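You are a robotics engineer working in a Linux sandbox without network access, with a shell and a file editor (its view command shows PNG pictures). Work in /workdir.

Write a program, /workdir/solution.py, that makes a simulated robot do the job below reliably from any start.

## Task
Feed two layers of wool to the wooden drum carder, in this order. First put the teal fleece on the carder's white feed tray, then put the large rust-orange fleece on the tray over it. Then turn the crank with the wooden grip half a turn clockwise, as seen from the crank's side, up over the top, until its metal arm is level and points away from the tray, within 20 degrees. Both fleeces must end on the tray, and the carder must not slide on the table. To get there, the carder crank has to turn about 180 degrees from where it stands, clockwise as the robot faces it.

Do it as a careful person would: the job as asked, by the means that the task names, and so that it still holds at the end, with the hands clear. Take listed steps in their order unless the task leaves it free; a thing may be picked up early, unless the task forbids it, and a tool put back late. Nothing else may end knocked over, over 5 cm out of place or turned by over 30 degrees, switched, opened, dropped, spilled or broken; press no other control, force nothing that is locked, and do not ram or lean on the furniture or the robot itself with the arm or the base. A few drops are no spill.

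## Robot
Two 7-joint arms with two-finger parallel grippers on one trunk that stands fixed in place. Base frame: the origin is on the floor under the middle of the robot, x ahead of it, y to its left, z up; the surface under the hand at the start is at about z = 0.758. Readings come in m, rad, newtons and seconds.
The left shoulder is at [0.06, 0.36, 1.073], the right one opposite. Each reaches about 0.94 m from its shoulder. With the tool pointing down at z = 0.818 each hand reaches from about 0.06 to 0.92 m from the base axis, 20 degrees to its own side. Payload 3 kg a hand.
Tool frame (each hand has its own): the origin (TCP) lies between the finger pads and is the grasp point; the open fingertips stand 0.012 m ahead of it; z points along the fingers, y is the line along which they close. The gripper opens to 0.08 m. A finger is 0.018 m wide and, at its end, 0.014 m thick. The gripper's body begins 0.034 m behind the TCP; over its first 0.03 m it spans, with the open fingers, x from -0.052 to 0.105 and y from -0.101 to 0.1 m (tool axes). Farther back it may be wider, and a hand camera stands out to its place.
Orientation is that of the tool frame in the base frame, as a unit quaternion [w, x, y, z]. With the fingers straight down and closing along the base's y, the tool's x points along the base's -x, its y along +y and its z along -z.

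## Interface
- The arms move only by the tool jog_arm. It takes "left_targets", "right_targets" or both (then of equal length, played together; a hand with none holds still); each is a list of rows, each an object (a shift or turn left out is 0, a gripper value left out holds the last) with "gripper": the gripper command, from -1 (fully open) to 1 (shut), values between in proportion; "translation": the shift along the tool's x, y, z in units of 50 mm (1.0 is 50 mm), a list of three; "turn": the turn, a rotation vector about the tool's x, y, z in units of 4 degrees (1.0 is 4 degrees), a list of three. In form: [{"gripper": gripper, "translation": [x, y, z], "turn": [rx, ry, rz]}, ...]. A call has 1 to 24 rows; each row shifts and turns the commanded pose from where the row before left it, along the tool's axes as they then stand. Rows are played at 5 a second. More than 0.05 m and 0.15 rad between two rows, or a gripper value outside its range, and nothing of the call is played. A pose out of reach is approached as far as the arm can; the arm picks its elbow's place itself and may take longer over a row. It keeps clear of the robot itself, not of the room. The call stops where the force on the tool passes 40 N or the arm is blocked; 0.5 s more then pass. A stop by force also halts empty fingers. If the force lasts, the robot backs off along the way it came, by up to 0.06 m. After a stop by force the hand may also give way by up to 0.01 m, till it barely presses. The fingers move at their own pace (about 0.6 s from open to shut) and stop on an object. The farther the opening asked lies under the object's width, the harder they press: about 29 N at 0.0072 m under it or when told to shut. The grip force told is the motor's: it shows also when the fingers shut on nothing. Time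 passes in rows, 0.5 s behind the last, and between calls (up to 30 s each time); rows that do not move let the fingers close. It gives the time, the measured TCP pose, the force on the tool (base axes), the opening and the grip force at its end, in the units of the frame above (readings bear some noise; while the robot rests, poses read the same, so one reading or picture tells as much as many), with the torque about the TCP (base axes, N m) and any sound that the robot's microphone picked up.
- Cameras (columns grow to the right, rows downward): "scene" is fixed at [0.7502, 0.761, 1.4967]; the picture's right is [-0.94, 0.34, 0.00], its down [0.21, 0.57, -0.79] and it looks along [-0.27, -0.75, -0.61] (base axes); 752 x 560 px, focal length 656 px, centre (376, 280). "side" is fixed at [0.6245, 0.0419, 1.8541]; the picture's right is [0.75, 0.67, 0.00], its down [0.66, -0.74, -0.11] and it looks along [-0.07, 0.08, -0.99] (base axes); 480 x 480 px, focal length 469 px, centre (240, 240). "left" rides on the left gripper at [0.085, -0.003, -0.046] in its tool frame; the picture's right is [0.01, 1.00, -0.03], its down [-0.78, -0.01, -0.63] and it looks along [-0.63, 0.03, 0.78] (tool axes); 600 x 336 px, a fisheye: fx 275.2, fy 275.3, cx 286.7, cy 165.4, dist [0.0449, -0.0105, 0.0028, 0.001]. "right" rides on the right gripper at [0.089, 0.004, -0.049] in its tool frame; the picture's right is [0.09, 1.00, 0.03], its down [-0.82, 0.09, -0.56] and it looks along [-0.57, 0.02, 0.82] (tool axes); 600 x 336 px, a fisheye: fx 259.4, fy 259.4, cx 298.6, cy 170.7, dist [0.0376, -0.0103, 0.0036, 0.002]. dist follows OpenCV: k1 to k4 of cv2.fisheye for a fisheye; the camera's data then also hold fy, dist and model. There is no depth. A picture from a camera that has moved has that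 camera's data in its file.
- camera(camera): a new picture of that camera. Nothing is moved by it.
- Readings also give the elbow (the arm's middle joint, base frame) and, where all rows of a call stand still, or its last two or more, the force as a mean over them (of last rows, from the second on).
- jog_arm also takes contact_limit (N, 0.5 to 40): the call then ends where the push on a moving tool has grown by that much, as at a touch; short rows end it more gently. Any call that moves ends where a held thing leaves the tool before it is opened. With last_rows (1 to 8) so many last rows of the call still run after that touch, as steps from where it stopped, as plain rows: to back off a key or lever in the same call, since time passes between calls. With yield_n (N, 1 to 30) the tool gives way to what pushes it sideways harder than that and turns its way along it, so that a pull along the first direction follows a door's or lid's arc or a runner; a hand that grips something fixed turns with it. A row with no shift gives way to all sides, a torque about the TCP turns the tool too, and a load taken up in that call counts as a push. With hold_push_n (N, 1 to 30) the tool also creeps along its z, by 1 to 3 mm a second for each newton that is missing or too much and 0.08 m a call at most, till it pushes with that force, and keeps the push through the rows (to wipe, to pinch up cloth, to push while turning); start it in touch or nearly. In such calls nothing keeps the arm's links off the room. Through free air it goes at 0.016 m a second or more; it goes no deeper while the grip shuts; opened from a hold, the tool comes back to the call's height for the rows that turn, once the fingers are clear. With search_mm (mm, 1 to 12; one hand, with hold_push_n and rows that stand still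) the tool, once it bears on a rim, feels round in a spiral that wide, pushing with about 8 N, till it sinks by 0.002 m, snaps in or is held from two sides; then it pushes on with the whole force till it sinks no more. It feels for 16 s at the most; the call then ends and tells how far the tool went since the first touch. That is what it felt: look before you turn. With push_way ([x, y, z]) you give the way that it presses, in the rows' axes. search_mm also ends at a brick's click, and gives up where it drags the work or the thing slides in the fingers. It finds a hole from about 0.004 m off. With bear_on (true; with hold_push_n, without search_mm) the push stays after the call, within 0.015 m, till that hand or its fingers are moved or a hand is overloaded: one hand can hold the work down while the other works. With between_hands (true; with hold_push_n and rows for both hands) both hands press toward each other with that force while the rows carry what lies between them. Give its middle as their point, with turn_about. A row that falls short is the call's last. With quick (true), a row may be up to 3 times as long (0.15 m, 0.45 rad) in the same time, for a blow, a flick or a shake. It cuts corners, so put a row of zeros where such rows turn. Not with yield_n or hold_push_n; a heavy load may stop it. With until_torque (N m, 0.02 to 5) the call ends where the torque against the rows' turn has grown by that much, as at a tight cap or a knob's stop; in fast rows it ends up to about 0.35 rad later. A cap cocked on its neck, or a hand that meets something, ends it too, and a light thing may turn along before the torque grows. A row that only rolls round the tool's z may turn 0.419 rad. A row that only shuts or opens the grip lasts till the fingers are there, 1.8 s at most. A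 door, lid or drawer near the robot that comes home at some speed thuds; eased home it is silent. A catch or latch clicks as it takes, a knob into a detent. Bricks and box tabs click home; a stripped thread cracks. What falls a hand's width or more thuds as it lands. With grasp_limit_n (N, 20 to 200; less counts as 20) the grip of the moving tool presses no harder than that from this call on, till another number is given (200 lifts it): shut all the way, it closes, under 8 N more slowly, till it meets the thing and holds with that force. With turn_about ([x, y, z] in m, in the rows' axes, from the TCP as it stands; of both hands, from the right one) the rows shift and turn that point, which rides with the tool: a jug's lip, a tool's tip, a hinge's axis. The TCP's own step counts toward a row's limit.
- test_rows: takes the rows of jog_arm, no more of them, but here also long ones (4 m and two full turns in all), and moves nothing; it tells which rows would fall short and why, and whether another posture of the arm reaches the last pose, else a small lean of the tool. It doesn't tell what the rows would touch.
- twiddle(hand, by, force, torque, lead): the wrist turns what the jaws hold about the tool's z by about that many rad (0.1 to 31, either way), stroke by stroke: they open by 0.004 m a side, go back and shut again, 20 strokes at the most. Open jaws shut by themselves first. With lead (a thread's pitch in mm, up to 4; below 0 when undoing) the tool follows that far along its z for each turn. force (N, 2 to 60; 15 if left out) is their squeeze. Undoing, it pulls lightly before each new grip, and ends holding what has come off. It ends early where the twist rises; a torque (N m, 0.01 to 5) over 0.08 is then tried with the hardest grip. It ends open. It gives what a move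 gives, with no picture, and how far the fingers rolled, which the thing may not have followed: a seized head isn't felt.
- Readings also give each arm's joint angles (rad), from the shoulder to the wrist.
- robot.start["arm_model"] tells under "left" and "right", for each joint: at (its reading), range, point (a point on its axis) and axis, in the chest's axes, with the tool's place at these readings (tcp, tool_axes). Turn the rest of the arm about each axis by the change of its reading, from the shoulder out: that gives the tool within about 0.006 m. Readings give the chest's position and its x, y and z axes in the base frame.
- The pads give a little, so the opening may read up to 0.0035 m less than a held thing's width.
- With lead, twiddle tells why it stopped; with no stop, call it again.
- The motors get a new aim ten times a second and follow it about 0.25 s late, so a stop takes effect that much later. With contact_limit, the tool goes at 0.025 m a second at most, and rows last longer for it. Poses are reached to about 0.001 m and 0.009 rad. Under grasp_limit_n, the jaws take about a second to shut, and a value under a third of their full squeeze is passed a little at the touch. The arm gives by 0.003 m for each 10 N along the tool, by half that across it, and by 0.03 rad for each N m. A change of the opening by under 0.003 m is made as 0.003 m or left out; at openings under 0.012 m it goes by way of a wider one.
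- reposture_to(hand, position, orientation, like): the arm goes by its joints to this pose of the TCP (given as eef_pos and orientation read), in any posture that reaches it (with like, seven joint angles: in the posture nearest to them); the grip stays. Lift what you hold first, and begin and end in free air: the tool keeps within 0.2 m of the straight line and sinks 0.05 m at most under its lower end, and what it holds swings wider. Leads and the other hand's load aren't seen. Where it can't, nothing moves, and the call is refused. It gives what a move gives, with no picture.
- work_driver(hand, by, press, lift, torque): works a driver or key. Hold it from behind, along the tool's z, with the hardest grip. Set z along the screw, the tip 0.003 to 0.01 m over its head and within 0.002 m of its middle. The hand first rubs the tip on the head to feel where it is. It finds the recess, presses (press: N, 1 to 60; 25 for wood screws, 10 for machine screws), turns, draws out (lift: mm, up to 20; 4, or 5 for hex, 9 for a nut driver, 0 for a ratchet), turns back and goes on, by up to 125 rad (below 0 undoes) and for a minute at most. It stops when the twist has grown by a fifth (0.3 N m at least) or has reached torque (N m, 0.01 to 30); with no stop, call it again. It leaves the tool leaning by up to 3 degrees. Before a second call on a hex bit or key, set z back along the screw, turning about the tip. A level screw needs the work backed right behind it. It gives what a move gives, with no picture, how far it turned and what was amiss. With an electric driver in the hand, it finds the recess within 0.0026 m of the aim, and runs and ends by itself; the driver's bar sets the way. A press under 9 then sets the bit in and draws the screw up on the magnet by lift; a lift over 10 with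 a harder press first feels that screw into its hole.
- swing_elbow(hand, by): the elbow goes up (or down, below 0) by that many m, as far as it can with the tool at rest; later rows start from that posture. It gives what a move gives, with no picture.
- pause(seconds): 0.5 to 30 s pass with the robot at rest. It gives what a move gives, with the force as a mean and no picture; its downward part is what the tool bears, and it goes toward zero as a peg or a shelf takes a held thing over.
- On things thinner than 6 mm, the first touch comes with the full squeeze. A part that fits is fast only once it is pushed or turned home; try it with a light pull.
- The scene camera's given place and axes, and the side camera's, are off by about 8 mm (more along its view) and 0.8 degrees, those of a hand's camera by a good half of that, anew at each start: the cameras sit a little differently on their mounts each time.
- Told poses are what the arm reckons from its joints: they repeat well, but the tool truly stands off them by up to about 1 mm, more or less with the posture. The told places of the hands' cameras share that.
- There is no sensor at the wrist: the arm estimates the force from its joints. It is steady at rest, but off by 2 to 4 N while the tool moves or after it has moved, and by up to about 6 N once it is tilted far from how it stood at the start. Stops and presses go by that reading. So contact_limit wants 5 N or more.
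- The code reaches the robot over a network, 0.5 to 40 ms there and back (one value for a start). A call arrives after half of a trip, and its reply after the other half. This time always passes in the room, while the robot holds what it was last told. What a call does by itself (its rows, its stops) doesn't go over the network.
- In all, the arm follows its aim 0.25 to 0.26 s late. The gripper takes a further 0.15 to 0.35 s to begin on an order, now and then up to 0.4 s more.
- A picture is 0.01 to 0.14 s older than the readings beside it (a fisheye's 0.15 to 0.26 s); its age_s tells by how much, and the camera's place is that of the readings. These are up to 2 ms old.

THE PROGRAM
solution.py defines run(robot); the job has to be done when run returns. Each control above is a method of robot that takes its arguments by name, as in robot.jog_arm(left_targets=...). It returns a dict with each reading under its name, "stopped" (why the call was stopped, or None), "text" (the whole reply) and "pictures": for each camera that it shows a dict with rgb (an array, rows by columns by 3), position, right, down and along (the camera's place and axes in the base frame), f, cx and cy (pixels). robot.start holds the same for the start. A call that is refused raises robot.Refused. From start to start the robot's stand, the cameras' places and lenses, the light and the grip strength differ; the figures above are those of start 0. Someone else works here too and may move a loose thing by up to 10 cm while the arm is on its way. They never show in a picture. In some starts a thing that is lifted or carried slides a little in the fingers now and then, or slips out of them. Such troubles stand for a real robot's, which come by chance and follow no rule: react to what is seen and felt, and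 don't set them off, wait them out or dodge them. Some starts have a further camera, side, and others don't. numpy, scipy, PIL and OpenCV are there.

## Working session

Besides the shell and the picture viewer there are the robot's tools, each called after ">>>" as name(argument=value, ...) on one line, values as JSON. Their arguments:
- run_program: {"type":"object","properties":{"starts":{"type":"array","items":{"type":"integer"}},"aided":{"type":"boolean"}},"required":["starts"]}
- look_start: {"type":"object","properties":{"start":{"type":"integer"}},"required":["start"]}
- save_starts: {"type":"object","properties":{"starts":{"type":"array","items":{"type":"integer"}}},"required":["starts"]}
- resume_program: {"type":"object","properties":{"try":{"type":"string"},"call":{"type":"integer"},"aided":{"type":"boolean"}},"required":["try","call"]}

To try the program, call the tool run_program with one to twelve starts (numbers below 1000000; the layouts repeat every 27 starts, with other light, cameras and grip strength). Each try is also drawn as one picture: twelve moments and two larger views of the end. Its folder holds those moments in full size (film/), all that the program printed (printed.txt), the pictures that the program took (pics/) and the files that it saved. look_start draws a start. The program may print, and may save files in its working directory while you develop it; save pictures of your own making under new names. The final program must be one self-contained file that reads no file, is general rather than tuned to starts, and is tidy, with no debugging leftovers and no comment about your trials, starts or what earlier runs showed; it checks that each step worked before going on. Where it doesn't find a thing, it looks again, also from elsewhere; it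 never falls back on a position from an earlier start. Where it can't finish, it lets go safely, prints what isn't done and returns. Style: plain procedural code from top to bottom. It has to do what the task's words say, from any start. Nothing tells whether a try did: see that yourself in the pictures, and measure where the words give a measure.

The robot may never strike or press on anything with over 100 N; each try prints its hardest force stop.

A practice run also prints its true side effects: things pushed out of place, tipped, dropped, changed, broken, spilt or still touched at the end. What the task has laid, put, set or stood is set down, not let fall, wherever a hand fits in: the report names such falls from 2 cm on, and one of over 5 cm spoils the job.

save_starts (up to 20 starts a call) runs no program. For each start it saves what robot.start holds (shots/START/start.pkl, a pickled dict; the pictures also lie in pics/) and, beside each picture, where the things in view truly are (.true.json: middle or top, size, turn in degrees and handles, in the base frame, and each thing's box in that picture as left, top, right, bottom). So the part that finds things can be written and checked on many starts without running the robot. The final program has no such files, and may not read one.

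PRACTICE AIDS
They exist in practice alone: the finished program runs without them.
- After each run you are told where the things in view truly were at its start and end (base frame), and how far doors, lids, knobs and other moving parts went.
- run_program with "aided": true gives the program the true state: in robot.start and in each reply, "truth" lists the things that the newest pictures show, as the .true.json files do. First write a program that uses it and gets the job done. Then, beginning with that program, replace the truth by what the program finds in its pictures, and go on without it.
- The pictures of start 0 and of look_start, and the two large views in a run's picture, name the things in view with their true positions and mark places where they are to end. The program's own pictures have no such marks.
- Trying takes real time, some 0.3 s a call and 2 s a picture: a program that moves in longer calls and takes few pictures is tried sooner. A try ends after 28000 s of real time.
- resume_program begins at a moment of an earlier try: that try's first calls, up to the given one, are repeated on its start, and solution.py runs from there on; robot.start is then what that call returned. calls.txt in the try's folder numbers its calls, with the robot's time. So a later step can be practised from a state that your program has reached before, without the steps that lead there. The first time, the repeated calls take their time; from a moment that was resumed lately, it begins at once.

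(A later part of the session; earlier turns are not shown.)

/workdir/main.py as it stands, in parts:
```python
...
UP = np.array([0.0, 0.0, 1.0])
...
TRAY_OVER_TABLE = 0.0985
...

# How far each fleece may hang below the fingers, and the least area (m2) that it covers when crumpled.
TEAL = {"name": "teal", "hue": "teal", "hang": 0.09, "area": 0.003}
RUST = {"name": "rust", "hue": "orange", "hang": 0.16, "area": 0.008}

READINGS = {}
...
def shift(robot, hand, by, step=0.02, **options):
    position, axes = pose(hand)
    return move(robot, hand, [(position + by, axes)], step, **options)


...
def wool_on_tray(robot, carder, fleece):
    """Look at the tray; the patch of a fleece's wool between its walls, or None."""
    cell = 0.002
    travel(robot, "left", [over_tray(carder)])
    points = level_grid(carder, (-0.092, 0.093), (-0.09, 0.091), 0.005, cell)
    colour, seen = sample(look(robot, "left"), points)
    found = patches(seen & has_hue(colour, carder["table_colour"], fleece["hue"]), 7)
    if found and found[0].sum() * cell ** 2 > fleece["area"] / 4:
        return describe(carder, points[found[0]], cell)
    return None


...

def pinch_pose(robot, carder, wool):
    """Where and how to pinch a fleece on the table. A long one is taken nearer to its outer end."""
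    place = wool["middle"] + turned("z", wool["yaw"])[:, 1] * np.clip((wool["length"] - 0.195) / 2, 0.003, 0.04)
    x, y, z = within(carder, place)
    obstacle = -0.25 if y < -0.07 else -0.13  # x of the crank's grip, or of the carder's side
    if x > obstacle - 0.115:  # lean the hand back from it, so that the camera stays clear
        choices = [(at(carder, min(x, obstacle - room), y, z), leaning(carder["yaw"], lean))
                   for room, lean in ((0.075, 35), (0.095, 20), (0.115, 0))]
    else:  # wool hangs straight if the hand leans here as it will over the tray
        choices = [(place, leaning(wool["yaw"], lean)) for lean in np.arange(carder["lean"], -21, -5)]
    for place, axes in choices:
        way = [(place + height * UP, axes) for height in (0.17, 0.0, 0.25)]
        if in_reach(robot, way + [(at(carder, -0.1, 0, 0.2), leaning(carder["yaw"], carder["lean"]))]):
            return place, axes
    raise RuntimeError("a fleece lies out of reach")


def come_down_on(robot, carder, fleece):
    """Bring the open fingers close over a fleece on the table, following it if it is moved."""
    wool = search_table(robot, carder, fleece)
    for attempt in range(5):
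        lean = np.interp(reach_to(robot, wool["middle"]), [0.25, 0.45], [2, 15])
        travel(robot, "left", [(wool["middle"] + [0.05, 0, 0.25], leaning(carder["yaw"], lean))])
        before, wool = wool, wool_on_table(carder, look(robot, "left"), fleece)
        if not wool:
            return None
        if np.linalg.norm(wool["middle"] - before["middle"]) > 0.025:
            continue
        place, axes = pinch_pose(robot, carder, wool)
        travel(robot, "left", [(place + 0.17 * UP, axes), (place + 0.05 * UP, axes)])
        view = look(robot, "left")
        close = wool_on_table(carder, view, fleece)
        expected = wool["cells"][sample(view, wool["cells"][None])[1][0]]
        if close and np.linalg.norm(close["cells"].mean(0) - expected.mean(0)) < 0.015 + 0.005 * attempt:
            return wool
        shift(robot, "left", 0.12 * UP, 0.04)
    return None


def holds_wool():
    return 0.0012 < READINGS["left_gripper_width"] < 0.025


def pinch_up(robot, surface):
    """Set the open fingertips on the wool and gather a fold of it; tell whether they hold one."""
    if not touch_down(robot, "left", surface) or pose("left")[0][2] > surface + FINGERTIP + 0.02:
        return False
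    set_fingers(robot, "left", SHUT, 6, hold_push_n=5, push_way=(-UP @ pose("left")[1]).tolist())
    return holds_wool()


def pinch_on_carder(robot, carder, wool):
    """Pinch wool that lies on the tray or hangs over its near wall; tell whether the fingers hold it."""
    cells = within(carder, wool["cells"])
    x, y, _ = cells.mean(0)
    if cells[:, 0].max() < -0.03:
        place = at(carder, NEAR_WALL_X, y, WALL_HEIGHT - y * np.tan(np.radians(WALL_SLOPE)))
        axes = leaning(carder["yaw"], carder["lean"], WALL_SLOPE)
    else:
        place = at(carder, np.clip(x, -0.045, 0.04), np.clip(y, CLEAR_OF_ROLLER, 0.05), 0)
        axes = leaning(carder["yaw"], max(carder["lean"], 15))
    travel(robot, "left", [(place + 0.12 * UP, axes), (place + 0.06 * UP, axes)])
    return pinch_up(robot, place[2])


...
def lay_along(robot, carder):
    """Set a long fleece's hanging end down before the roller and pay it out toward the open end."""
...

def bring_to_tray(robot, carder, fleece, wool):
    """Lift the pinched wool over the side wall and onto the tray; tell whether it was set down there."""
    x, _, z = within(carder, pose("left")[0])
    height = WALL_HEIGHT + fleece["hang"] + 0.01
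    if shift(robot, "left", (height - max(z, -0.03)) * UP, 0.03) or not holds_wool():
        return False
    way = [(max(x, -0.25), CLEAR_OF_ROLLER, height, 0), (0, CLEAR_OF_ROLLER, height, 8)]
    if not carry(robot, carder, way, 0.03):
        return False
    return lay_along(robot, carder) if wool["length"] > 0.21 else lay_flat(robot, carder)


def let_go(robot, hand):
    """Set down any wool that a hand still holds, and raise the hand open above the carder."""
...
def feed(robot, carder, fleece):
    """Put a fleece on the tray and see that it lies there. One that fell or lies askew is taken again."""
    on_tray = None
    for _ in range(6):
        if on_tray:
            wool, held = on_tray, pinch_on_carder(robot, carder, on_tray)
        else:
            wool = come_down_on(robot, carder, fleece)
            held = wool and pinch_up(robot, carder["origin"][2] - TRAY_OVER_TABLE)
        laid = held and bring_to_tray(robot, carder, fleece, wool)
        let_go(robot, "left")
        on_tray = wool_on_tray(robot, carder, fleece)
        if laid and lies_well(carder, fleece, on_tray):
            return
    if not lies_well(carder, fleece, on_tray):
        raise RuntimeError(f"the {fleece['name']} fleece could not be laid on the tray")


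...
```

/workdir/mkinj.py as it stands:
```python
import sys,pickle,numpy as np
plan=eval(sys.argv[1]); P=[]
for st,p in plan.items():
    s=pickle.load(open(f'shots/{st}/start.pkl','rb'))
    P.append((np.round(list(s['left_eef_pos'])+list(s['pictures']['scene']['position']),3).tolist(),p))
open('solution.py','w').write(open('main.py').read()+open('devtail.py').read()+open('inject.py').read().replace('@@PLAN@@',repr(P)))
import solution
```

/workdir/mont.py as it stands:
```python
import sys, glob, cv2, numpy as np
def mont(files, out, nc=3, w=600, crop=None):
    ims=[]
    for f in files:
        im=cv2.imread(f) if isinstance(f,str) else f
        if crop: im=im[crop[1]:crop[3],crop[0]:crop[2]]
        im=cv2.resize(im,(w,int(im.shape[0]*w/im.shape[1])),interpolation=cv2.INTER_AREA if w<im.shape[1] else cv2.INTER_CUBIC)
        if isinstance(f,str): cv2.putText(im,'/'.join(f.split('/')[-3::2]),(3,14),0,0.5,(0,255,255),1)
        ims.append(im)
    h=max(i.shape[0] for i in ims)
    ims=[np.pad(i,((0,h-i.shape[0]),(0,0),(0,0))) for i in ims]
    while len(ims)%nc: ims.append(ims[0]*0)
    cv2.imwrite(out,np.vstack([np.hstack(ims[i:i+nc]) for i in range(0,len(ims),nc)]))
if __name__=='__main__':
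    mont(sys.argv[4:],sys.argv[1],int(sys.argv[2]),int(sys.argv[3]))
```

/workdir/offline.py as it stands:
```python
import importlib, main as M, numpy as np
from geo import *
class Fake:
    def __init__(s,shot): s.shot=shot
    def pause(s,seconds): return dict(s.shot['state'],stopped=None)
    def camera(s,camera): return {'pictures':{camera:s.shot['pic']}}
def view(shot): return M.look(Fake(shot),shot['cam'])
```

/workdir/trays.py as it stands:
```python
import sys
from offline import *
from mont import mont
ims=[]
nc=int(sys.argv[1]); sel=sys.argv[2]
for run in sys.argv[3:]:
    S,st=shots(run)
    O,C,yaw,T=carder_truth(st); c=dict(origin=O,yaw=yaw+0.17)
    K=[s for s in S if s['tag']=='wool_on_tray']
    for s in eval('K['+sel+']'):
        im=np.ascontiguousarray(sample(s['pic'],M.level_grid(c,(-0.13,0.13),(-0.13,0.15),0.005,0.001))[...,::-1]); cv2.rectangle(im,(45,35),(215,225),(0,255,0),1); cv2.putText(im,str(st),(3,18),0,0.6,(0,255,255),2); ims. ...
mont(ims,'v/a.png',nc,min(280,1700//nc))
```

```bash
cd /workdir && python3 trays.py 8 0:6 runs/014_start{4,8,9,10,11,12,13} && cut -c1-130 runs/014_start9/log.txt | sed -n 52,95p; cut -c1-130 runs/014_start3/log.txt | sed -n 26,38p
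```

```text
63 t=95.4 feed>wool_on_tray>travel l [0.7652, -0.0708, 1.0665] F[0.3, -1.7, 0.6] w0.08 g0.1  q[0.4, 0.7, 0.2, 1.2, -0.5, 0.9, -2.4
65 PIC#11 feed>wool_on_tray [('teal', [0.78, -0.073, 0.869], 1.0), ('rust', [0.693, -0.065, 0.895], 0.61)]
66 t=97.9 feed>pinch_on_carder>travel l [0.7424, -0.0674, 0.9285] F[0.5, -2.5, 0.2] w0.08 g0.1  q[0.4, 0.8, 0.2, 1.4, -0.6, 0.7, -
67 t=100.6 pinch_on_carder>pinch_up>touch_down l [0.7418, -0.068, 0.8972] F[0.0, -2.0, 2.3] w0.08 g0.0 stopped in row 11  q[0.4, 0
68 t=103.4 pinch_on_carder>pinch_up>set_fingers l [0.742, -0.0675, 0.8965] F[-0.2, -2.0, 4.6] w0.0 g32.7  q[0.4, 0.9, 0.2, 1.4, -0
69 t=105.5 feed>let_go>shift l [0.7416, -0.0675, 1.0452] F[0.3, -0.8, -0.8] w0.0 g32.4  q[0.4, 0.7, 0.3, 1.3, -0.5, 0.9, -2.4]
70 t=107.0 feed>let_go>set_fingers l [0.7416, -0.0674, 1.0455] F[0.2, -0.3, 0.3] w0.08 g0.0  q[0.4, 0.7, 0.3, 1.3, -0.5, 0.8, -2.4
71 t=107.7 feed>wool_on_tray>travel l [0.7656, -0.0714, 1.0675] F[-0.8, -1.6, 0.5] w0.08 g0.0  q[0.4, 0.7, 0.3, 1.2, -0.5, 0.9, -2
73 PIC#12 feed>wool_on_tray [('teal', [0.78, -0.071, 0.869], 1.0), ('rust', [0.693, -0.061, 0.894], 0.61)]
74 t=110.2 feed>pinch_on_carder>travel l [0.7421, -0.0667, 0.9281] F[0.7, -1.2, 0.1] w0.08 g0.0  q[0.4, 0.8, 0.2, 1.4, -0.6, 0.6, 
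75 t=112.9 pinch_on_carder>pinch_up>touch_down l [0.7415, -0.0669, 0.8971] F[1.1, -1.5, 3.1] w0.08 g0.1 stopped in row 11  q[0.4, 
76 t=116.2 pinch_on_carder>pinch_up>set_fingers l [0.7415, -0.0667, 0.896] F[0.5, -0.7, 4.6] w0.0 g29.2  q[0.4, 0.9, 0.2, 1.4, -0.
77 t=118.3 feed>let_go>shift l [0.7408, -0.0676, 1.0456] F[1.3, -1.4, -0.2] w0.0 g29.5  q[0.4, 0.7, 0.3, 1.3, -0.5, 0.8, -2.4]
78 t=120.0 feed>let_go>set_fingers l [0.7408, -0.0676, 1.046] F[1.2, -1.3, 0.0] w0.0795 g0.0  q[0.4, 0.7, 0.3, 1.3, -0.5, 0.8, -2.
79 t=120.7 feed>wool_on_tray>travel l [0.766, -0.0712, 1.0674] F[-0.4, -0.9, 0.8] w0.0795 g0.1  q[0.4, 0.7, 0.3, 1.1, -0.6, 0.9, -
81 PIC#13 feed>wool_on_tray [('teal', [0.78, -0.066, 0.869], 1.0), ('rust', [0.691, -0.058, 0.893], 0.6)]
82 t=123.3 feed>pinch_on_carder>travel l [0.7414, -0.0674, 0.9276] F[-0.7, 0.3, 0.8] w0.0795 g0.0  q[0.4, 0.8, 0.2, 1.4, -0.6, 0.7
83 t=125.9 pinch_on_carder>pinch_up>touch_down l [0.7413, -0.068, 0.8973] F[0.9, -1.2, 2.4] w0.0795 g0.1 stopped in row 11  q[0.4,
84 t=129.0 pinch_on_carder>pinch_up>set_fingers l [0.7414, -0.0668, 0.8955] F[0.5, 0.0, 4.9] w0.0 g31.1  q[0.4, 0.9, 0.2, 1.3, -0.
85 t=131.1 feed>let_go>shift l [0.7397, -0.0678, 1.0451] F[1.3, -1.1, -0.2] w0.0 g31.1  q[0.4, 0.7, 0.3, 1.3, -0.5, 0.9, -2.4]
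86 t=132.4 feed>let_go>set_fingers l [0.7397, -0.0678, 1.0452] F[1.4, -0.5, 0.2] w0.0798 g0.0  q[0.4, 0.7, 0.3, 1.3, -0.5, 0.9, -2
87 t=133.3 feed>wool_on_tray>travel l [0.766, -0.0706, 1.0681] F[0.1, -1.2, 0.3] w0.0798 g0.1  q[0.4, 0.7, 0.3, 1.2, -0.6, 0.9, -2
89 PIC#14 feed>wool_on_tray [('teal', [0.779, -0.063, 0.869], 1.0), ('rust', [0.689, -0.054, 0.892], 0.59)]
90 t=135.8 feed>pinch_on_carder>travel l [0.7415, -0.0665, 0.9271] F[0.3, -1.6, 0.3] w0.0798 g0.1  q[0.4, 0.8, 0.3, 1.4, -0.6, 0.7
91 t=138.4 pinch_on_carder>pinch_up>touch_down l [0.7418, -0.0665, 0.8972] F[0.7, 0.0, 3.3] w0.0798 g0.2 stopped in row 10  q[0.4,
92 t=144.9 pinch_on_carder>pinch_up>set_fingers l [0.7418, -0.0657, 0.8958] F[1.1, -0.8, 5.0] w0.0046 g13.7  q[0.4, 0.9, 0.2, 1.4,
93 t=146.8 feed>bring_to_tray>shift l [0.7412, -0.0666, 1.0858] F[-0.3, -1.4, 1.0] w0.0046 g13.7  q[0.4, 0.7, 0.3, 1.2, -0.5, 0.9,
94 t=147.9 feed>bring_to_tray>carry l [0.7861, -0.0707, 1.0878] F[0.1, -0.8, 0.9] w0.0046 g13.9  q[0.3, 0.8, 0.4, 1.0, -0.4, 0.9, 
95 t=150.6 bring_to_tray>lay_flat>carry l [0.7865, -0.0704, 0.9276] F[0.3, -1.5, 0.5] w0.0046 g13.5  q[0.4, 1.0, 0.3, 1.1, -0.6, 0
96 t=153.6 bring_to_tray>lay_flat>touch_down l [0.7867, -0.071, 0.8899] F[0.1, -0.2, 3.6] w0.0046 g13.6 stopped in row 13  q[0.4, 
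97 t=154.3 bring_to_tray>lay_flat>shift l [0.7866, -0.0709, 0.8921] F[0.8, -1.0, 1.4] w0.0046 g13.6  q[0.4, 1.0, 0.3, 1.1, -0.6, 0
98 t=155.9 bring_to_tray>lay_flat>set_fingers l [0.7868, -0.0702, 0.8916] F[0.2, -1.5, 1.2] w0.08 g0.1  q[0.4, 1.0, 0.3, 1.1, -0.6
99 t=158.0 feed>let_go>shift l [0.786, -0.0706, 1.0481] F[-0.7, -0.9, 0.1] w0.08 g0.0  q[0.4, 0.9, 0.3, 1.0, -0.5, 1.0, -2.5]
100 t=158.7 feed>let_go>set_fingers l [0.7858, -0.071, 1.0483] F[-0.9, -1.1, 0.6] w0.08 g0.1  q[0.4, 0.9, 0.3, 1.0, -0.5, 1.0, -2.
101 t=159.6 feed>wool_on_tray>travel l [0.7659, -0.0709, 1.0678] F[-0.3, -0.6, 1.4] w0.08 g0.1  q[0.4, 0.7, 0.3, 1.2, -0.6, 0.9, -
103 PIC#15 feed>wool_on_tray [('teal', [0.783, -0.024, 0.868], 1.0), ('rust', [0.754, -0.012, 0.894], 0.47)]
104 t=161.3 let_go>shift l [0.766, -0.0708, 1.0673] F[0.5, -0.5, 1.0] w0.08 g0.0  q[0.4, 0.7, 0.3, 1.2, -0.6, 0.9, -2.4]
105 t=162.0 let_go>set_fingers l [0.766, -0.0708, 1.0674] F[0.5, -0.5, 1.1] w0.08 g0.0  q[0.4, 0.7, 0.3, 1.2, -0.6, 0.9, -2.4]
106 t=162.7 let_go>set_fingers r [0.3802, -0.6195, 1.1499] F[-0.5, -1.3, 1.4] w0.08 g0.0  q[-0.2, -0.5, -0.4, 2.3, -0.2, 1.3, -0.5
107 t=163.4 let_go>shift r [0.3802, -0.6195, 1.1499] F[-0.6, -1.5, 1.7] w0.08 g0.1  q[-0.2, -0.5, -0.4, 2.3, -0.2, 1.3, -0.5]
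108 t=164.1 let_go>set_fingers r [0.3802, -0.6195, 1.1499] F[-0.7, -1.3, 1.7] w0.08 g0.1  q[-0.2, -0.5, -0.4, 2.3, -0.2, 1.3, -0.5
32 t=52.5 feed>wool_on_tray>travel l [0.7366, 0.1161, 1.0512] F[0.4, 0.1, -1.2] w0.0801 g0.0  q[0.2, 0.4, 0.2, 1.8, -0.4, 0.7, -2.
34 PIC#6 feed>wool_on_tray [('teal', [0.639, 0.114, 0.878], 0.54), ('rust', [0.346, 0.183, 0.756], 1.0), ('plum', [0.752, 0.438, 0
35 t=55.9 come_down_on>search_table>travel l [0.4397, 0.063, 1.1307] F[-0.6, 1.9, -1.2] w0.0801 g0.0  q[0.4, -0.4, 0.3, 2.4, -0.2,
37 PIC#7 feed>come_down_on>search_table [('teal', [0.639, 0.114, 0.878], 0.54), ('rust', [0.346, 0.183, 0.756], 1.0)]
38 t=59.7 come_down_on>search_table>travel l [0.4818, 0.3186, 1.1308] F[-0.8, 0.4, 0.6] w0.0801 g0.1  q[0.3, -0.6, -0.1, 2.6, -0.2
40 PIC#8 feed>come_down_on>search_table [('teal', [0.639, 0.114, 0.878], 0.54), ('rust', [0.346, 0.183, 0.756], 1.0)]
41 t=64.1 feed>come_down_on>travel l [0.6681, 0.036, 1.0073] F[0.7, 1.3, -0.3] w0.0801 g0.0  q[0.4, 0.4, 0.1, 1.8, -0.3, 0.8, -2.4
43 PIC#9 feed>come_down_on [('teal', [0.639, 0.114, 0.878], 0.54), ('rust', [0.346, 0.183, 0.756], 1.0)]
44 t=67.1 feed>let_go>shift l [0.6682, 0.0355, 1.0484] F[0.1, 1.6, -2.3] w0.0801 g0.0  q[0.4, 0.3, 0.1, 1.7, -0.2, 0.9, -2.4]
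45 t=67.8 feed>let_go>set_fingers l [0.6683, 0.0356, 1.0483] F[0.4, 1.4, -2.4] w0.0801 g0.0  q[0.4, 0.3, 0.1, 1.7, -0.2, 0.9, -2.4
46 t=69.0 feed>wool_on_tray>travel l [0.7357, 0.1159, 1.0501] F[-0.1, 2.1, -2.3] w0.0801 g0.0  q[0.4, 0.4, 0.0, 1.8, -0.3, 0.6, -2
48 PIC#10 feed>wool_on_tray [('teal', [0.639, 0.114, 0.878], 0.54), ('rust', [0.346, 0.183, 0.756], 1.0), ('plum', [0.752, 0.438, 
49 t=72.2 come_down_on>search_table>travel l [0.4407, 0.0638, 1.1299] F[0.0, 1.1, -0.4] w0.0801 g0.1  q[0.5, -0.4, 0.2, 2.4, -0.2,
```

View /workdir/v/a.png

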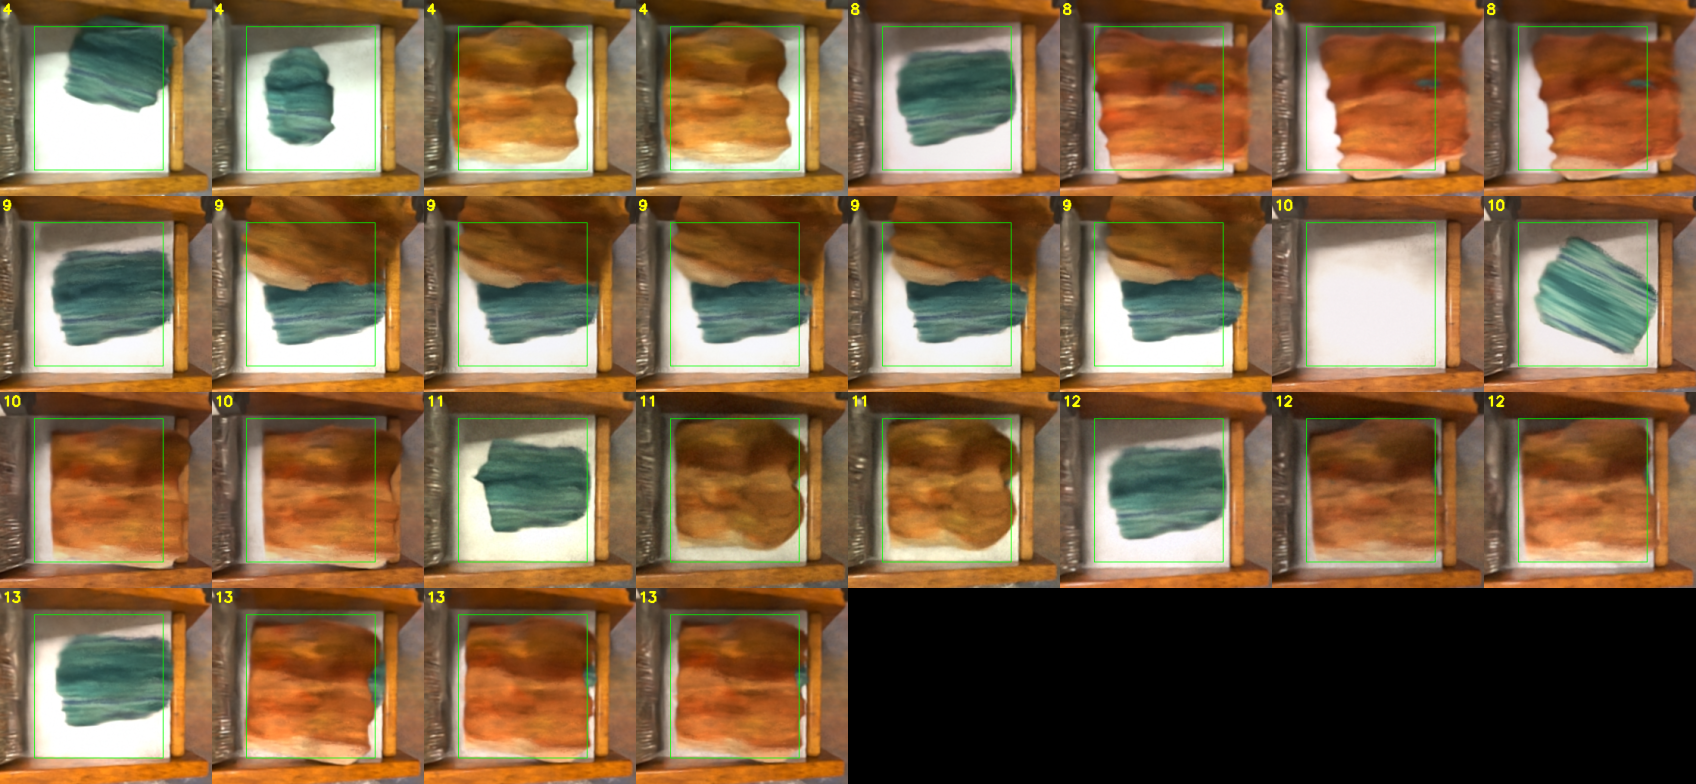

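```bash
cd /workdir && python3 - <<'EOF'
s=open('main.py').read()
def rep(a,b):
    global s
    assert s.count(a)==1,a
    s=s.replace(a,b)
rep('''# How far each fleece may hang below the fingers, and the least area (m2) that it covers when crumpled.
TEAL = {"name": "teal", "hue": "teal", "hang": 0.09, "area": 0.003}
RUST = {"name": "rust", "hue": "orange", "hang": 0.16, "area": 0.008}
''','''# Each fleece's rough width, how far it may hang below the fingers, and its least area (m2) when crumpled.
TEAL = {"name": "teal", "hue": "teal", "width": 0.12, "hang": 0.09, "area": 0.003}
RUST = {"name": "rust", "hue": "orange", "width": 0.18, "hang": 0.16, "area": 0.008}
''')
rep('''    """Look at the tray; the patch of a fleece's wool between its walls, or None."""
    cell = 0.002
''','''    """Look at the tray; the patch of a fleece's wool on it, or None."""
    cell = 0.002
    nearest = -0.092 if fleece is RUST else -0.17  # rust wool can't be told from the wooden wall
''')
rep("(-0.092, 0.093), (-0.09","(nearest, 0.093), (-0.09")
rep('''def pinch_on_carder(robot, carder, wool):''','''def pinch_on_carder(robot, carder, fleece, wool):''')
rep('''    x, y, _ = cells.mean(0)
    if cells[:, 0].max() < -0.03:
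''','''    x, y, _ = cells.mean(0) + [0, 0.03 if fleece is RUST else 0, 0]
    if cells[:, 0].max() - fleece["width"] / 2 < -0.07:
''')
rep("np.clip(x, -0.045, 0.04)","np.clip(x, -0.025, 0.04)")
rep("pinch_on_carder(robot, carder, on_tray)","pinch_on_carder(robot, carder, fleece, on_tray)")
rep('''lay_along(robot, carder) if wool["length"] > 0.21 else''','''lay_along(robot, carder) if fleece is RUST else''')
rep("def bring_to_tray(robot, carder, fleece, wool):","def bring_to_tray(robot, carder, fleece):")
a=s.index("        if on_tray:\n"); b=s.index("        let_go(robot, \"left\")\n        on_tray")
s=s[:a]+'''        held = pinch_on_carder(robot, carder, fleece, on_tray) if on_tray else pinch_on_table(robot, carder, fleece)
        laid = held and bring_to_tray(robot, carder, fleece)
'''+s[b:]
# come_down_on -> pinch_on_table, placed after pinch_up
a=s.index("def holds_wool"); b=s.index("def pinch_on_carder")
blk=s[a:b]; s=s[:a]+s[b:]
rep("def pinch_pose(",blk+"def pinch_pose(")
rep('''def come_down_on(robot, carder, fleece):
    """Bring the open fingers close over a fleece on the table, following it if it is moved."""''','''def pinch_on_table(robot, carder, fleece):
    """Pinch a fleece on the table, following it if it is moved; tell whether the fingers hold it."""''')
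rep('''        if not wool:
            return None
        if np.linalg''','''        if not wool:
            return False
        if np.linalg''')
rep('''            return wool
        shift(robot, "left", 0.12 * UP, 0.04)
    return None''','''            return pinch_up(robot, carder["origin"][2] - TRAY_OVER_TABLE)
        shift(robot, "left", 0.12 * UP, 0.04)
    return False''')
open('main.py','w').write(s)
EOF
python3 mkinj.py "{3:('teal','X>-0.125'),4:('teal','X>-0.06'),8:('rust','X>-0.02'),9:('rust','X>-0.09'),5:('rust','Z>0.05'),14:('teal','X>-0.125'),15:('rust','X>-0.125'),16:('rust','X>-0.06')}"
```

```text
(no output)
```

>>> run_program(starts=[3,8,9,5,14,15,16], aided=true)

```text
start 3: the program ran to its end; ended at 185 s after 121 calls; force stops 0; side effects: none; picture: runs/015_start3/film.png
truly, at the start (base frame, m): teal wool fleece middle [0.375, -0.085, 0.756], its own corners [[0.299, -0.017, 0.756], [0.327, -0.175, 0.756], [0.45, -0.153, 0.756], [0.422, 0.005, 0.756]], 100% lying open; carder feed tray top [0.758, 0.092, 0.851], turned -84.0 degrees; rust and gold wool fleece middle [0.346, 0.183, 0.756], its own corners [[0.24, 0.302, 0.756], [0.268, 0.045, 0.756], [0.452, 0.065, 0.756], [0.425, 0.322, 0.756]], 100% lying open; carder crank middle [0.647, -0.181, 0.888], turned to -130.0 degrees (shut 0.0, open 360.0); wooden crank grip middle [0.584, -0.128, 0.888], turned to -0.0 degrees (shut 0.0, open 360.0); carding drum middle [0.789, -0.191, 0.887], turned to -130.0 degrees (shut 0.0, open 360.0); small carding roller middle [0.813, -0.033, 0.899], turned to 34.9 degrees (shut 0.0, open 360.0)
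truly, at the end (base frame, m): teal wool fleece middle [0.747, 0.108, 0.857], its own corners [[0.674, 0.162, 0.854], [0.698, 0.108, 0.854], [0.815, 0.103, 0.854], [0.797, 0.182, 0.854]], 76% lying open; carder feed tray top [0.758, 0.091, 0.851], turned -84.0 degrees; rust and gold wool fleece middle [0.757, 0.095, 0.866], its own corners [[0.728, 0.116, 0.861], [0.682, -0.008, 0.854], [0.864, 0.022, 0.854], [0.847, 0.089, 0.854]], 62% lying open; carder crank middle [0.652, -0.232, 0.888], turned to 50.5 degrees (shut 0.0, open 360.0); plum wool fleece middle [0.752, 0.438, 0.756], its own corners [[0.688, 0.517, 0.756], [0.691, 0.357, 0.756], [0.816, 0.359, 0.756], [0.813, 0.519, 0.756]], 100% lying open
truly, parts that move: carder crank turns from 0 (shut) to 360 (open) degrees: -130 at the start, -131.5 to 50.5 on the way, 50.5 at the end; wooden crank grip turns from 0 (shut) to 360 (open) degrees: -0 at the start, -174.4 to 7.3 on the way, -174.4 at the end; carding drum turns from 0 (shut) to 360 (open) degrees: -130 at the start, -131.5 to 50.5 on the way, 50.5 at the end; small carding roller turns from 0 (shut) to 360 (open) degrees: 34.9 at the start, -13.5 to 35.3 on the way, -13.5 at the end; idler pulley turns from 0 (shut) to 360 (open) degrees: 124.7 at the start, -48.4 to 126.1 on the way, -48.4 at the end
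INJECTED ('teal', 'X>-0.125') [-0.111  0.022  0.15 ] width 0.0
Both fleeces are on the tray and the crank has made half a turn.
clock 185.2 calls 121 pics 19

start 8: the program ran to its end; ended at 176 s after 121 calls; force stops 0; side effects: none; picture: runs/015_start8/film.png
truly, at the start (base frame, m): teal wool fleece middle [0.384, -0.048, 0.771], its own corners [[0.308, 0.019, 0.771], [0.337, -0.138, 0.771], [0.46, -0.116, 0.771], [0.431, 0.042, 0.771]], 100% lying open; carder feed tray top [0.767, 0.13, 0.867], turned -84.0 degrees; rust and gold wool fleece middle [0.354, 0.22, 0.771], its own corners [[0.247, 0.338, 0.771], [0.276, 0.081, 0.771], [0.461, 0.102, 0.771], [0.432, 0.359, 0.771]], 100% lying open; carder crank middle [0.657, -0.143, 0.903], turned to -130.0 degrees (shut 0.0, open 360.0); wooden crank grip middle [0.594, -0.09, 0.903], turned to -0.0 degrees (shut 0.0, open 360.0); carding drum middle [0.799, -0.152, 0.902], turned to -130.0 degrees (shut 0.0, open 360.0); small carding roller middle [0.822, 0.006, 0.914], turned to 34.9 degrees (shut 0.0, open 360.0); drum carder middle [0.793, -0.013, 0.886], turned -84.0 degrees; idler pulley middle [0.948, -0.231, 0.903], turned to 124.7 degrees (shut 0.0, open 360.0); white packing brush middle [0.782, -0.385, 0.794], turned -1.0 degrees
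truly, at the end (base frame, m): teal wool fleece middle [0.763, 0.158, 0.87], its own corners [[0.687, 0.225, 0.87], [0.717, 0.068, 0.869], [0.839, 0.091, 0.869], [0.809, 0.248, 0.87]], 100% lying open; carder feed tray top [0.767, 0.13, 0.867], turned -84.0 degrees; rust and gold wool fleece middle [0.765, 0.153, 0.88], its own corners [[0.668, 0.249, 0.872], [0.673, 0.146, 0.87], [0.857, 0.155, 0.869], [0.85, 0.259, 0.87]], 69% lying open; carder crank middle [0.662, -0.194, 0.903], turned to 50.2 degrees (shut 0.0, open 360.0); plum wool fleece middle [0.758, 0.477, 0.771], its own corners [[0.694, 0.555, 0.771], [0.698, 0.395, 0.771], [0.822, 0.398, 0.771], [0.819, 0.558, 0.771]], 100% lying open
truly, parts that move: carder crank turns from 0 (shut) to 360 (open) degrees: -130 at the start, -130.1 to 50.2 on the way, 50.2 at the end; wooden crank grip turns from 0 (shut) to 360 (open) degrees: -0 at the start, -179.4 to 0.7 on the way, -179.4 at the end; carding drum turns from 0 (shut) to 360 (open) degrees: -130 at the start, -130.1 to 50.2 on the way, 50.2 at the end; small carding roller turns from 0 (shut) to 360 (open) degrees: 34.9 at the start, -13.5 to 34.9 on the way, -13.5 at the end; idler pulley turns from 0 (shut) to 360 (open) degrees: 124.7 at the start, -48.2 to 124.8 on the way, -48.2 at the end
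INJECTED ('rust', 'X>-0.02') [-0.     0.022  0.22 ] width 0.0
Both fleeces are on the tray and the crank has made half a turn.
clock 176.4 calls 121 pics 19

start 9: the program ran to its end; ended at 173 s after 121 calls; force stops 0; side effects: none; picture: runs/015_start9/film.png
truly, at the start (base frame, m): teal wool fleece middle [0.37, -0.192, 0.77], its own corners [[0.309, -0.11, 0.77], [0.306, -0.27, 0.77], [0.431, -0.273, 0.77], [0.434, -0.113, 0.77]], 100% lying open; carder feed tray top [0.781, -0.092, 0.866], turned -95.0 degrees; rust and gold wool fleece middle [0.394, 0.077, 0.77], its own corners [[0.313, 0.214, 0.77], [0.29, -0.043, 0.77], [0.475, -0.059, 0.77], [0.498, 0.198, 0.77]], 100% lying open; carder crank middle [0.619, -0.338, 0.902], turned to -130.0 degrees (shut 0.0, open 360.0); wooden crank grip middle [0.567, -0.274, 0.902], turned to -0.0 degrees (shut 0.0, open 360.0); carding drum middle [0.757, -0.375, 0.902], turned to -130.0 degrees (shut 0.0, open 360.0)
truly, at the end (base frame, m): teal wool fleece middle [0.778, -0.089, 0.869], its own corners [[0.714, -0.01, 0.869], [0.718, -0.17, 0.869], [0.841, -0.168, 0.869], [0.839, -0.008, 0.869]], 100% lying open; carder feed tray top [0.781, -0.092, 0.866], turned -95.0 degrees; rust and gold wool fleece middle [0.805, -0.069, 0.895], its own corners [[0.73, -0.085, 0.874], [0.741, -0.049, 0.878], [0.881, -0.065, 0.891], [0.871, -0.004, 0.878]], 36% lying open; carder crank middle [0.614, -0.389, 0.902], turned to 50.4 degrees (shut 0.0, open 360.0); wooden crank grip middle [0.552, -0.443, 0.902], turned to -176.9 degrees (shut 0.0, open 360.0); doffer pin middle [0.632, -0.763, 0.777], turned -23.0 degrees
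truly, parts that move: carder crank turns from 0 (shut) to 360 (open) degrees: -130 at the start, -130.6 to 50.4 on the way, 50.4 at the end; wooden crank grip turns from 0 (shut) to 360 (open) degrees: -0 at the start, -177 to 3.6 on the way, -176.9 at the end; carding drum turns from 0 (shut) to 360 (open) degrees: -130 at the start, -130.6 to 50.4 on the way, 50.4 at the end; small carding roller turns from 0 (shut) to 360 (open) degrees: 34.9 at the start, -13.5 to 35 on the way, -13.5 at the end; idler pulley turns from 0 (shut) to 360 (open) degrees: 124.7 at the start, -48.3 to 125.3 on the way, -48.3 at the end
INJECTED ('rust', 'X>-0.09') [-0.083  0.022  0.22 ] width 0.0
Both fleeces are on the tray and the crank has made half a turn.
clock 172.6 calls 121 pics 19

start 5: the program ran to its end; ended at 187 s after 137 calls; force stops 0; side effects: none; picture: runs/015_start5/film.png
truly, at the start (base frame, m): teal wool fleece middle [0.37, -0.095, 0.763], its own corners [[0.3, -0.021, 0.763], [0.316, -0.181, 0.763], [0.44, -0.169, 0.763], [0.425, -0.009, 0.763]], 100% lying open; carder feed tray top [0.766, 0.051, 0.859], turned -88.0 degrees; rust and gold wool fleece middle [0.363, 0.175, 0.763], its own corners [[0.267, 0.301, 0.763], [0.273, 0.043, 0.763], [0.459, 0.048, 0.763], [0.453, 0.306, 0.763]], 100% lying open; carder crank middle [0.634, -0.212, 0.896], turned to -130.0 degrees (shut 0.0, open 360.0); wooden crank grip middle [0.575, -0.155, 0.896], turned to -0.0 degrees (shut 0.0, open 360.0); small carding roller middle [0.811, -0.078, 0.906], turned to 34.9 degrees (shut 0.0, open 360.0); drum carder middle [0.78, -0.094, 0.878], turned -88.0 degrees; carding drum middle [0.775, -0.233, 0.895], turned to -130.0 degrees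 (shut 0.0, open 360.0)
truly, at the end (base frame, m): teal wool fleece middle [0.764, 0.05, 0.862], its own corners [[0.69, 0.12, 0.862], [0.715, -0.038, 0.862], [0.837, -0.02, 0.862], [0.813, 0.137, 0.864]], 100% lying open; carder feed tray top [0.766, 0.05, 0.859], turned -88.0 degrees; rust and gold wool fleece middle [0.768, 0.074, 0.882], its own corners [[0.69, 0.064, 0.867], [0.672, 0.067, 0.868], [0.828, 0.126, 0.868], [0.856, 0.066, 0.862]], 33% lying open; carder crank middle [0.635, -0.264, 0.895], turned to 51.1 degrees (shut 0.0, open 360.0); wooden crank grip middle [0.58, -0.325, 0.894], turned to -176.3 degrees (shut 0.0, open 360.0)
truly, parts that move: carder crank turns from 0 (shut) to 360 (open) degrees: -130 at the start, -131.2 to 51.3 on the way, 51.1 at the end; wooden crank grip turns from 0 (shut) to 360 (open) degrees: -0 at the start, -176.5 to 6 on the way, -176.3 at the end; small carding roller turns from 0 (shut) to 360 (open) degrees: 34.9 at the start, -13.8 to 35.2 on the way, -13.7 at the end; carding drum turns from 0 (shut) to 360 (open) degrees: -130 at the start, -131.2 to 51.3 on the way, 51.1 at the end; idler pulley turns from 0 (shut) to 360 (open) degrees: 124.7 at the start, -49.2 to 125.9 on the way, -49 at the end
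INJECTED ('rust', 'Z>0.05') [-0.394  0.157  0.057] width 0.0
Both fleeces are on the tray and the crank has made half a turn.
clock 187.4 calls 137 pics 24

start 14: the program ran to its end; ended at 110 s after 94 calls; force stops 0; side effects: none; picture: runs/015_start14/film.png
truly, at the start (base frame, m): teal wool fleece middle [0.384, -0.053, 0.753], its own corners [[0.317, 0.023, 0.753], [0.326, -0.136, 0.753], [0.451, -0.129, 0.753], [0.441, 0.031, 0.753]], 100% lying open; carder feed tray top [0.785, 0.078, 0.849], turned -91.0 degrees; rust and gold wool fleece middle [0.387, 0.217, 0.753], its own corners [[0.295, 0.347, 0.753], [0.292, 0.089, 0.753], [0.478, 0.087, 0.753], [0.481, 0.345, 0.753]], 100% lying open; carder crank middle [0.643, -0.18, 0.885], turned to -130.0 degrees (shut 0.0, open 360.0); wooden crank grip middle [0.587, -0.12, 0.885], turned to -0.0 degrees (shut 0.0, open 360.0); carding drum middle [0.783, -0.206, 0.885], turned to -130.0 degrees (shut 0.0, open 360.0); small carding roller middle [0.825, -0.052, 0.896], turned to 34.9 degrees (shut 0.0, open 360.0); drum carder middle [0.794, -0.067, 0.868], turned -91.0 degrees
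truly, at the end (base frame, m): teal wool fleece middle [0.634, 0.183, 0.766], its own corners [[0.619, 0.265, 0.753], [0.615, 0.106, 0.753], [0.599, 0.102, 0.768], [0.598, 0.261, 0.765]], 59% lying open; carder feed tray top [0.785, 0.078, 0.849], turned -91.0 degrees; rust and gold wool fleece middle [0.387, 0.217, 0.753], its own corners [[0.295, 0.347, 0.753], [0.292, 0.089, 0.753], [0.478, 0.087, 0.753], [0.481, 0.345, 0.753]], 100% lying open; carder crank middle [0.643, -0.18, 0.885], turned to -130.0 degrees (shut 0.0, open 360.0); small carding roller middle [0.825, -0.052, 0.896], turned to 34.9 degrees (shut 0.0, open 360.0); drum carder middle [0.794, -0.067, 0.868], turned -91.0 degrees; wooden crank grip middle [0.587, -0.12, 0.885], turned to -0.0 degrees (shut 0.0, open 360.0); carding drum middle [0.783, -0.206, 0.885], turned to -130.0 degrees (shut 0.0, open 360.0); flat plastic bag middle [0.988, 0.142, 0.751], its own corners [[0.914, 0.138, 0.751], [1.011, 0.071, 0.75], [1.062, 0.145, 0.75], [0.965, 0.212, 0.751]], 100% lying open; brown wool roving middle [1.025, 0.145, 0.762]; orange silk twist middle [1.05, 0.073, 0.757]; copper sparkle fibre middle [1.052, 0.0, 0.766]; blue wool tuft middle [1.076, 0.095, 0.759]; grey wool hank middle [1.06, 0.218, 0.769]; flat plastic bag middle [1.041, 0.259, 0.751], its own corners [[1.006, 0.315, 0.751], [1.009, 0.2, 0.751], [1.075, 0.202, 0.751], [1.072, 0.317, 0.751]], 100% lying open; doffer pin middle [0.647, -0.651, 0.759], turned -12.0 degrees
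truly, parts that move: carder crank turns from 0 (shut) to 360 (open) degrees: -130 at the start, -130 to -130 on the way, -130 at the end; wooden crank grip turns from 0 (shut) to 360 (open) degrees: -0 at the start, -0 to -0 on the way, -0 at the end; carding drum turns from 0 (shut) to 360 (open) degrees: -130 at the start, -130 to -130 on the way, -130 at the end; small carding roller turns from 0 (shut) to 360 (open) degrees: 34.9 at the start, 34.9 to 34.9 on the way, 34.9 at the end; idler pulley turns from 0 (shut) to 360 (open) degrees: 124.7 at the start, 124.7 to 124.7 on the way, 124.7 at the end
INJECTED ('teal', 'X>-0.125') [-0.111  0.022  0.15 ] width 0.0
Stopped: the teal fleece could not be laid on the tray. Not done: teal fleece on the tray, rust fleece over it, half a turn of the crank, wool still in place.
clock 110.5 calls 94 pics 22

start 15: the program ran to its end; ended at 185 s after 130 calls; force stops 0; side effects: none; picture: runs/015_start15/film.png
truly, at the start (base frame, m): teal wool fleece middle [0.381, 0.012, 0.771], its own corners [[0.32, 0.094, 0.771], [0.316, -0.066, 0.771], [0.441, -0.069, 0.771], [0.445, 0.09, 0.771]], 100% lying open; carder feed tray top [0.792, 0.108, 0.867], turned -95.0 degrees; rust and gold wool fleece middle [0.406, 0.281, 0.771], its own corners [[0.326, 0.418, 0.771], [0.302, 0.161, 0.771], [0.487, 0.144, 0.771], [0.511, 0.4, 0.771]], 100% lying open; carder crank middle [0.628, -0.136, 0.904], turned to -130.0 degrees (shut 0.0, open 360.0); wooden crank grip middle [0.577, -0.072, 0.904], turned to -0.0 degrees (shut 0.0, open 360.0); carding drum middle [0.766, -0.174, 0.903], turned to -130.0 degrees (shut 0.0, open 360.0); idler pulley middle [0.895, -0.282, 0.904], turned to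 124.7 degrees (shut 0.0, open 360.0); small carding roller middle [0.821, -0.025, 0.914], turned to 34.9 degrees (shut 0.0, open 360.0); drum carder middle [0.788, -0.037, 0.886], turned -95.0 degrees; white packing brush middle [0.657, -0.449, 0.797], turned -20.0 degrees
truly, at the end (base frame, m): teal wool fleece middle [0.793, 0.124, 0.87], its own corners [[0.735, 0.208, 0.87], [0.727, 0.048, 0.87], [0.851, 0.041, 0.87], [0.859, 0.2, 0.87]], 100% lying open; carder feed tray top [0.792, 0.108, 0.867], turned -95.0 degrees; rust and gold wool fleece middle [0.792, 0.152, 0.892], its own corners [[0.848, 0.121, 0.875], [0.888, 0.087, 0.87], [0.771, 0.148, 0.875], [0.799, 0.147, 0.877]], 37% lying open; carder crank middle [0.623, -0.188, 0.904], turned to 50.1 degrees (shut 0.0, open 360.0); doffer pin middle [0.612, -0.599, 0.778], turned -22.0 degrees; wire flick brush middle [0.577, -0.715, 0.782], turned -17.0 degrees
truly, parts that move: carder crank turns from 0 (shut) to 360 (open) degrees: -130 at the start, -130 to 50.1 on the way, 50.1 at the end; wooden crank grip turns from 0 (shut) to 360 (open) degrees: -0 at the start, -175.9 to 3.2 on the way, -175.9 at the end; carding drum turns from 0 (shut) to 360 (open) degrees: -130 at the start, -130 to 50.1 on the way, 50.1 at the end; idler pulley turns from 0 (shut) to 360 (open) degrees: 124.7 at the start, -48.1 to 124.7 on the way, -48.1 at the end; small carding roller turns from 0 (shut) to 360 (open) degrees: 34.9 at the start, -13.4 to 34.9 on the way, -13.4 at the end
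INJECTED ('rust', 'X>-0.125') [-0.111  0.022  0.22 ] width 0.0
Both fleeces are on the tray and the crank has made half a turn.
clock 184.6 calls 130 pics 22

start 16: the program ran to its end; ended at 173 s after 121 calls; force stops 0; side effects: none; picture: runs/015_start16/film.png
truly, at the start (base frame, m): teal wool fleece middle [0.403, -0.126, 0.772], its own corners [[0.332, -0.053, 0.772], [0.349, -0.212, 0.772], [0.473, -0.199, 0.772], [0.457, -0.04, 0.772]], 100% lying open; carder feed tray top [0.798, 0.022, 0.868], turned -88.0 degrees; rust and gold wool fleece middle [0.394, 0.144, 0.772], its own corners [[0.297, 0.27, 0.772], [0.305, 0.012, 0.772], [0.491, 0.018, 0.772], [0.482, 0.276, 0.772]], 100% lying open; carder crank middle [0.667, -0.242, 0.905], turned to -130.0 degrees (shut 0.0, open 360.0); wooden crank grip middle [0.608, -0.184, 0.905], turned to -0.0 degrees (shut 0.0, open 360.0); carding drum middle [0.808, -0.262, 0.904], turned to -130.0 degrees (shut 0.0, open 360.0); small carding roller middle [0.844, -0.106, 0.915], turned to 34.9 degrees (shut 0.0, open 360.0); drum carder middle [0.813, -0.123, 0.887], turned -88.0 degrees
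truly, at the end (base frame, m): teal wool fleece middle [0.818, 0.073, 0.871], its own corners [[0.75, 0.146, 0.872], [0.759, -0.002, 0.87], [0.884, -0.003, 0.871], [0.873, 0.154, 0.866]], 100% lying open; carder feed tray top [0.798, 0.022, 0.868], turned -88.0 degrees; rust and gold wool fleece middle [0.78, 0.053, 0.886], its own corners [[0.704, 0.067, 0.871], [0.7, 0.039, 0.907], [0.84, 0.086, 0.876], [0.859, 0.138, 0.877]], 48% lying open; carder crank middle [0.668, -0.293, 0.904], turned to 51.0 degrees (shut 0.0, open 360.0); wooden crank grip middle [0.614, -0.354, 0.903], turned to -178.5 degrees (shut 0.0, open 360.0)
truly, parts that move: carder crank turns from 0 (shut) to 360 (open) degrees: -130 at the start, -130.2 to 51 on the way, 51 at the end; wooden crank grip turns from 0 (shut) to 360 (open) degrees: -0 at the start, -178.5 to 1.6 on the way, -178.5 at the end; carding drum turns from 0 (shut) to 360 (open) degrees: -130 at the start, -130.2 to 51 on the way, 51 at the end; small carding roller turns from 0 (shut) to 360 (open) degrees: 34.9 at the start, -13.7 to 34.9 on the way, -13.7 at the end; idler pulley turns from 0 (shut) to 360 (open) degrees: 124.7 at the start, -49 to 124.9 on the way, -49 at the end
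INJECTED ('rust', 'X>-0.06') [-0.056  0.022  0.22 ] width 0.0
Both fleeces are on the tray and the crank has made half a turn.
clock 173.0 calls 121 pics 19
```

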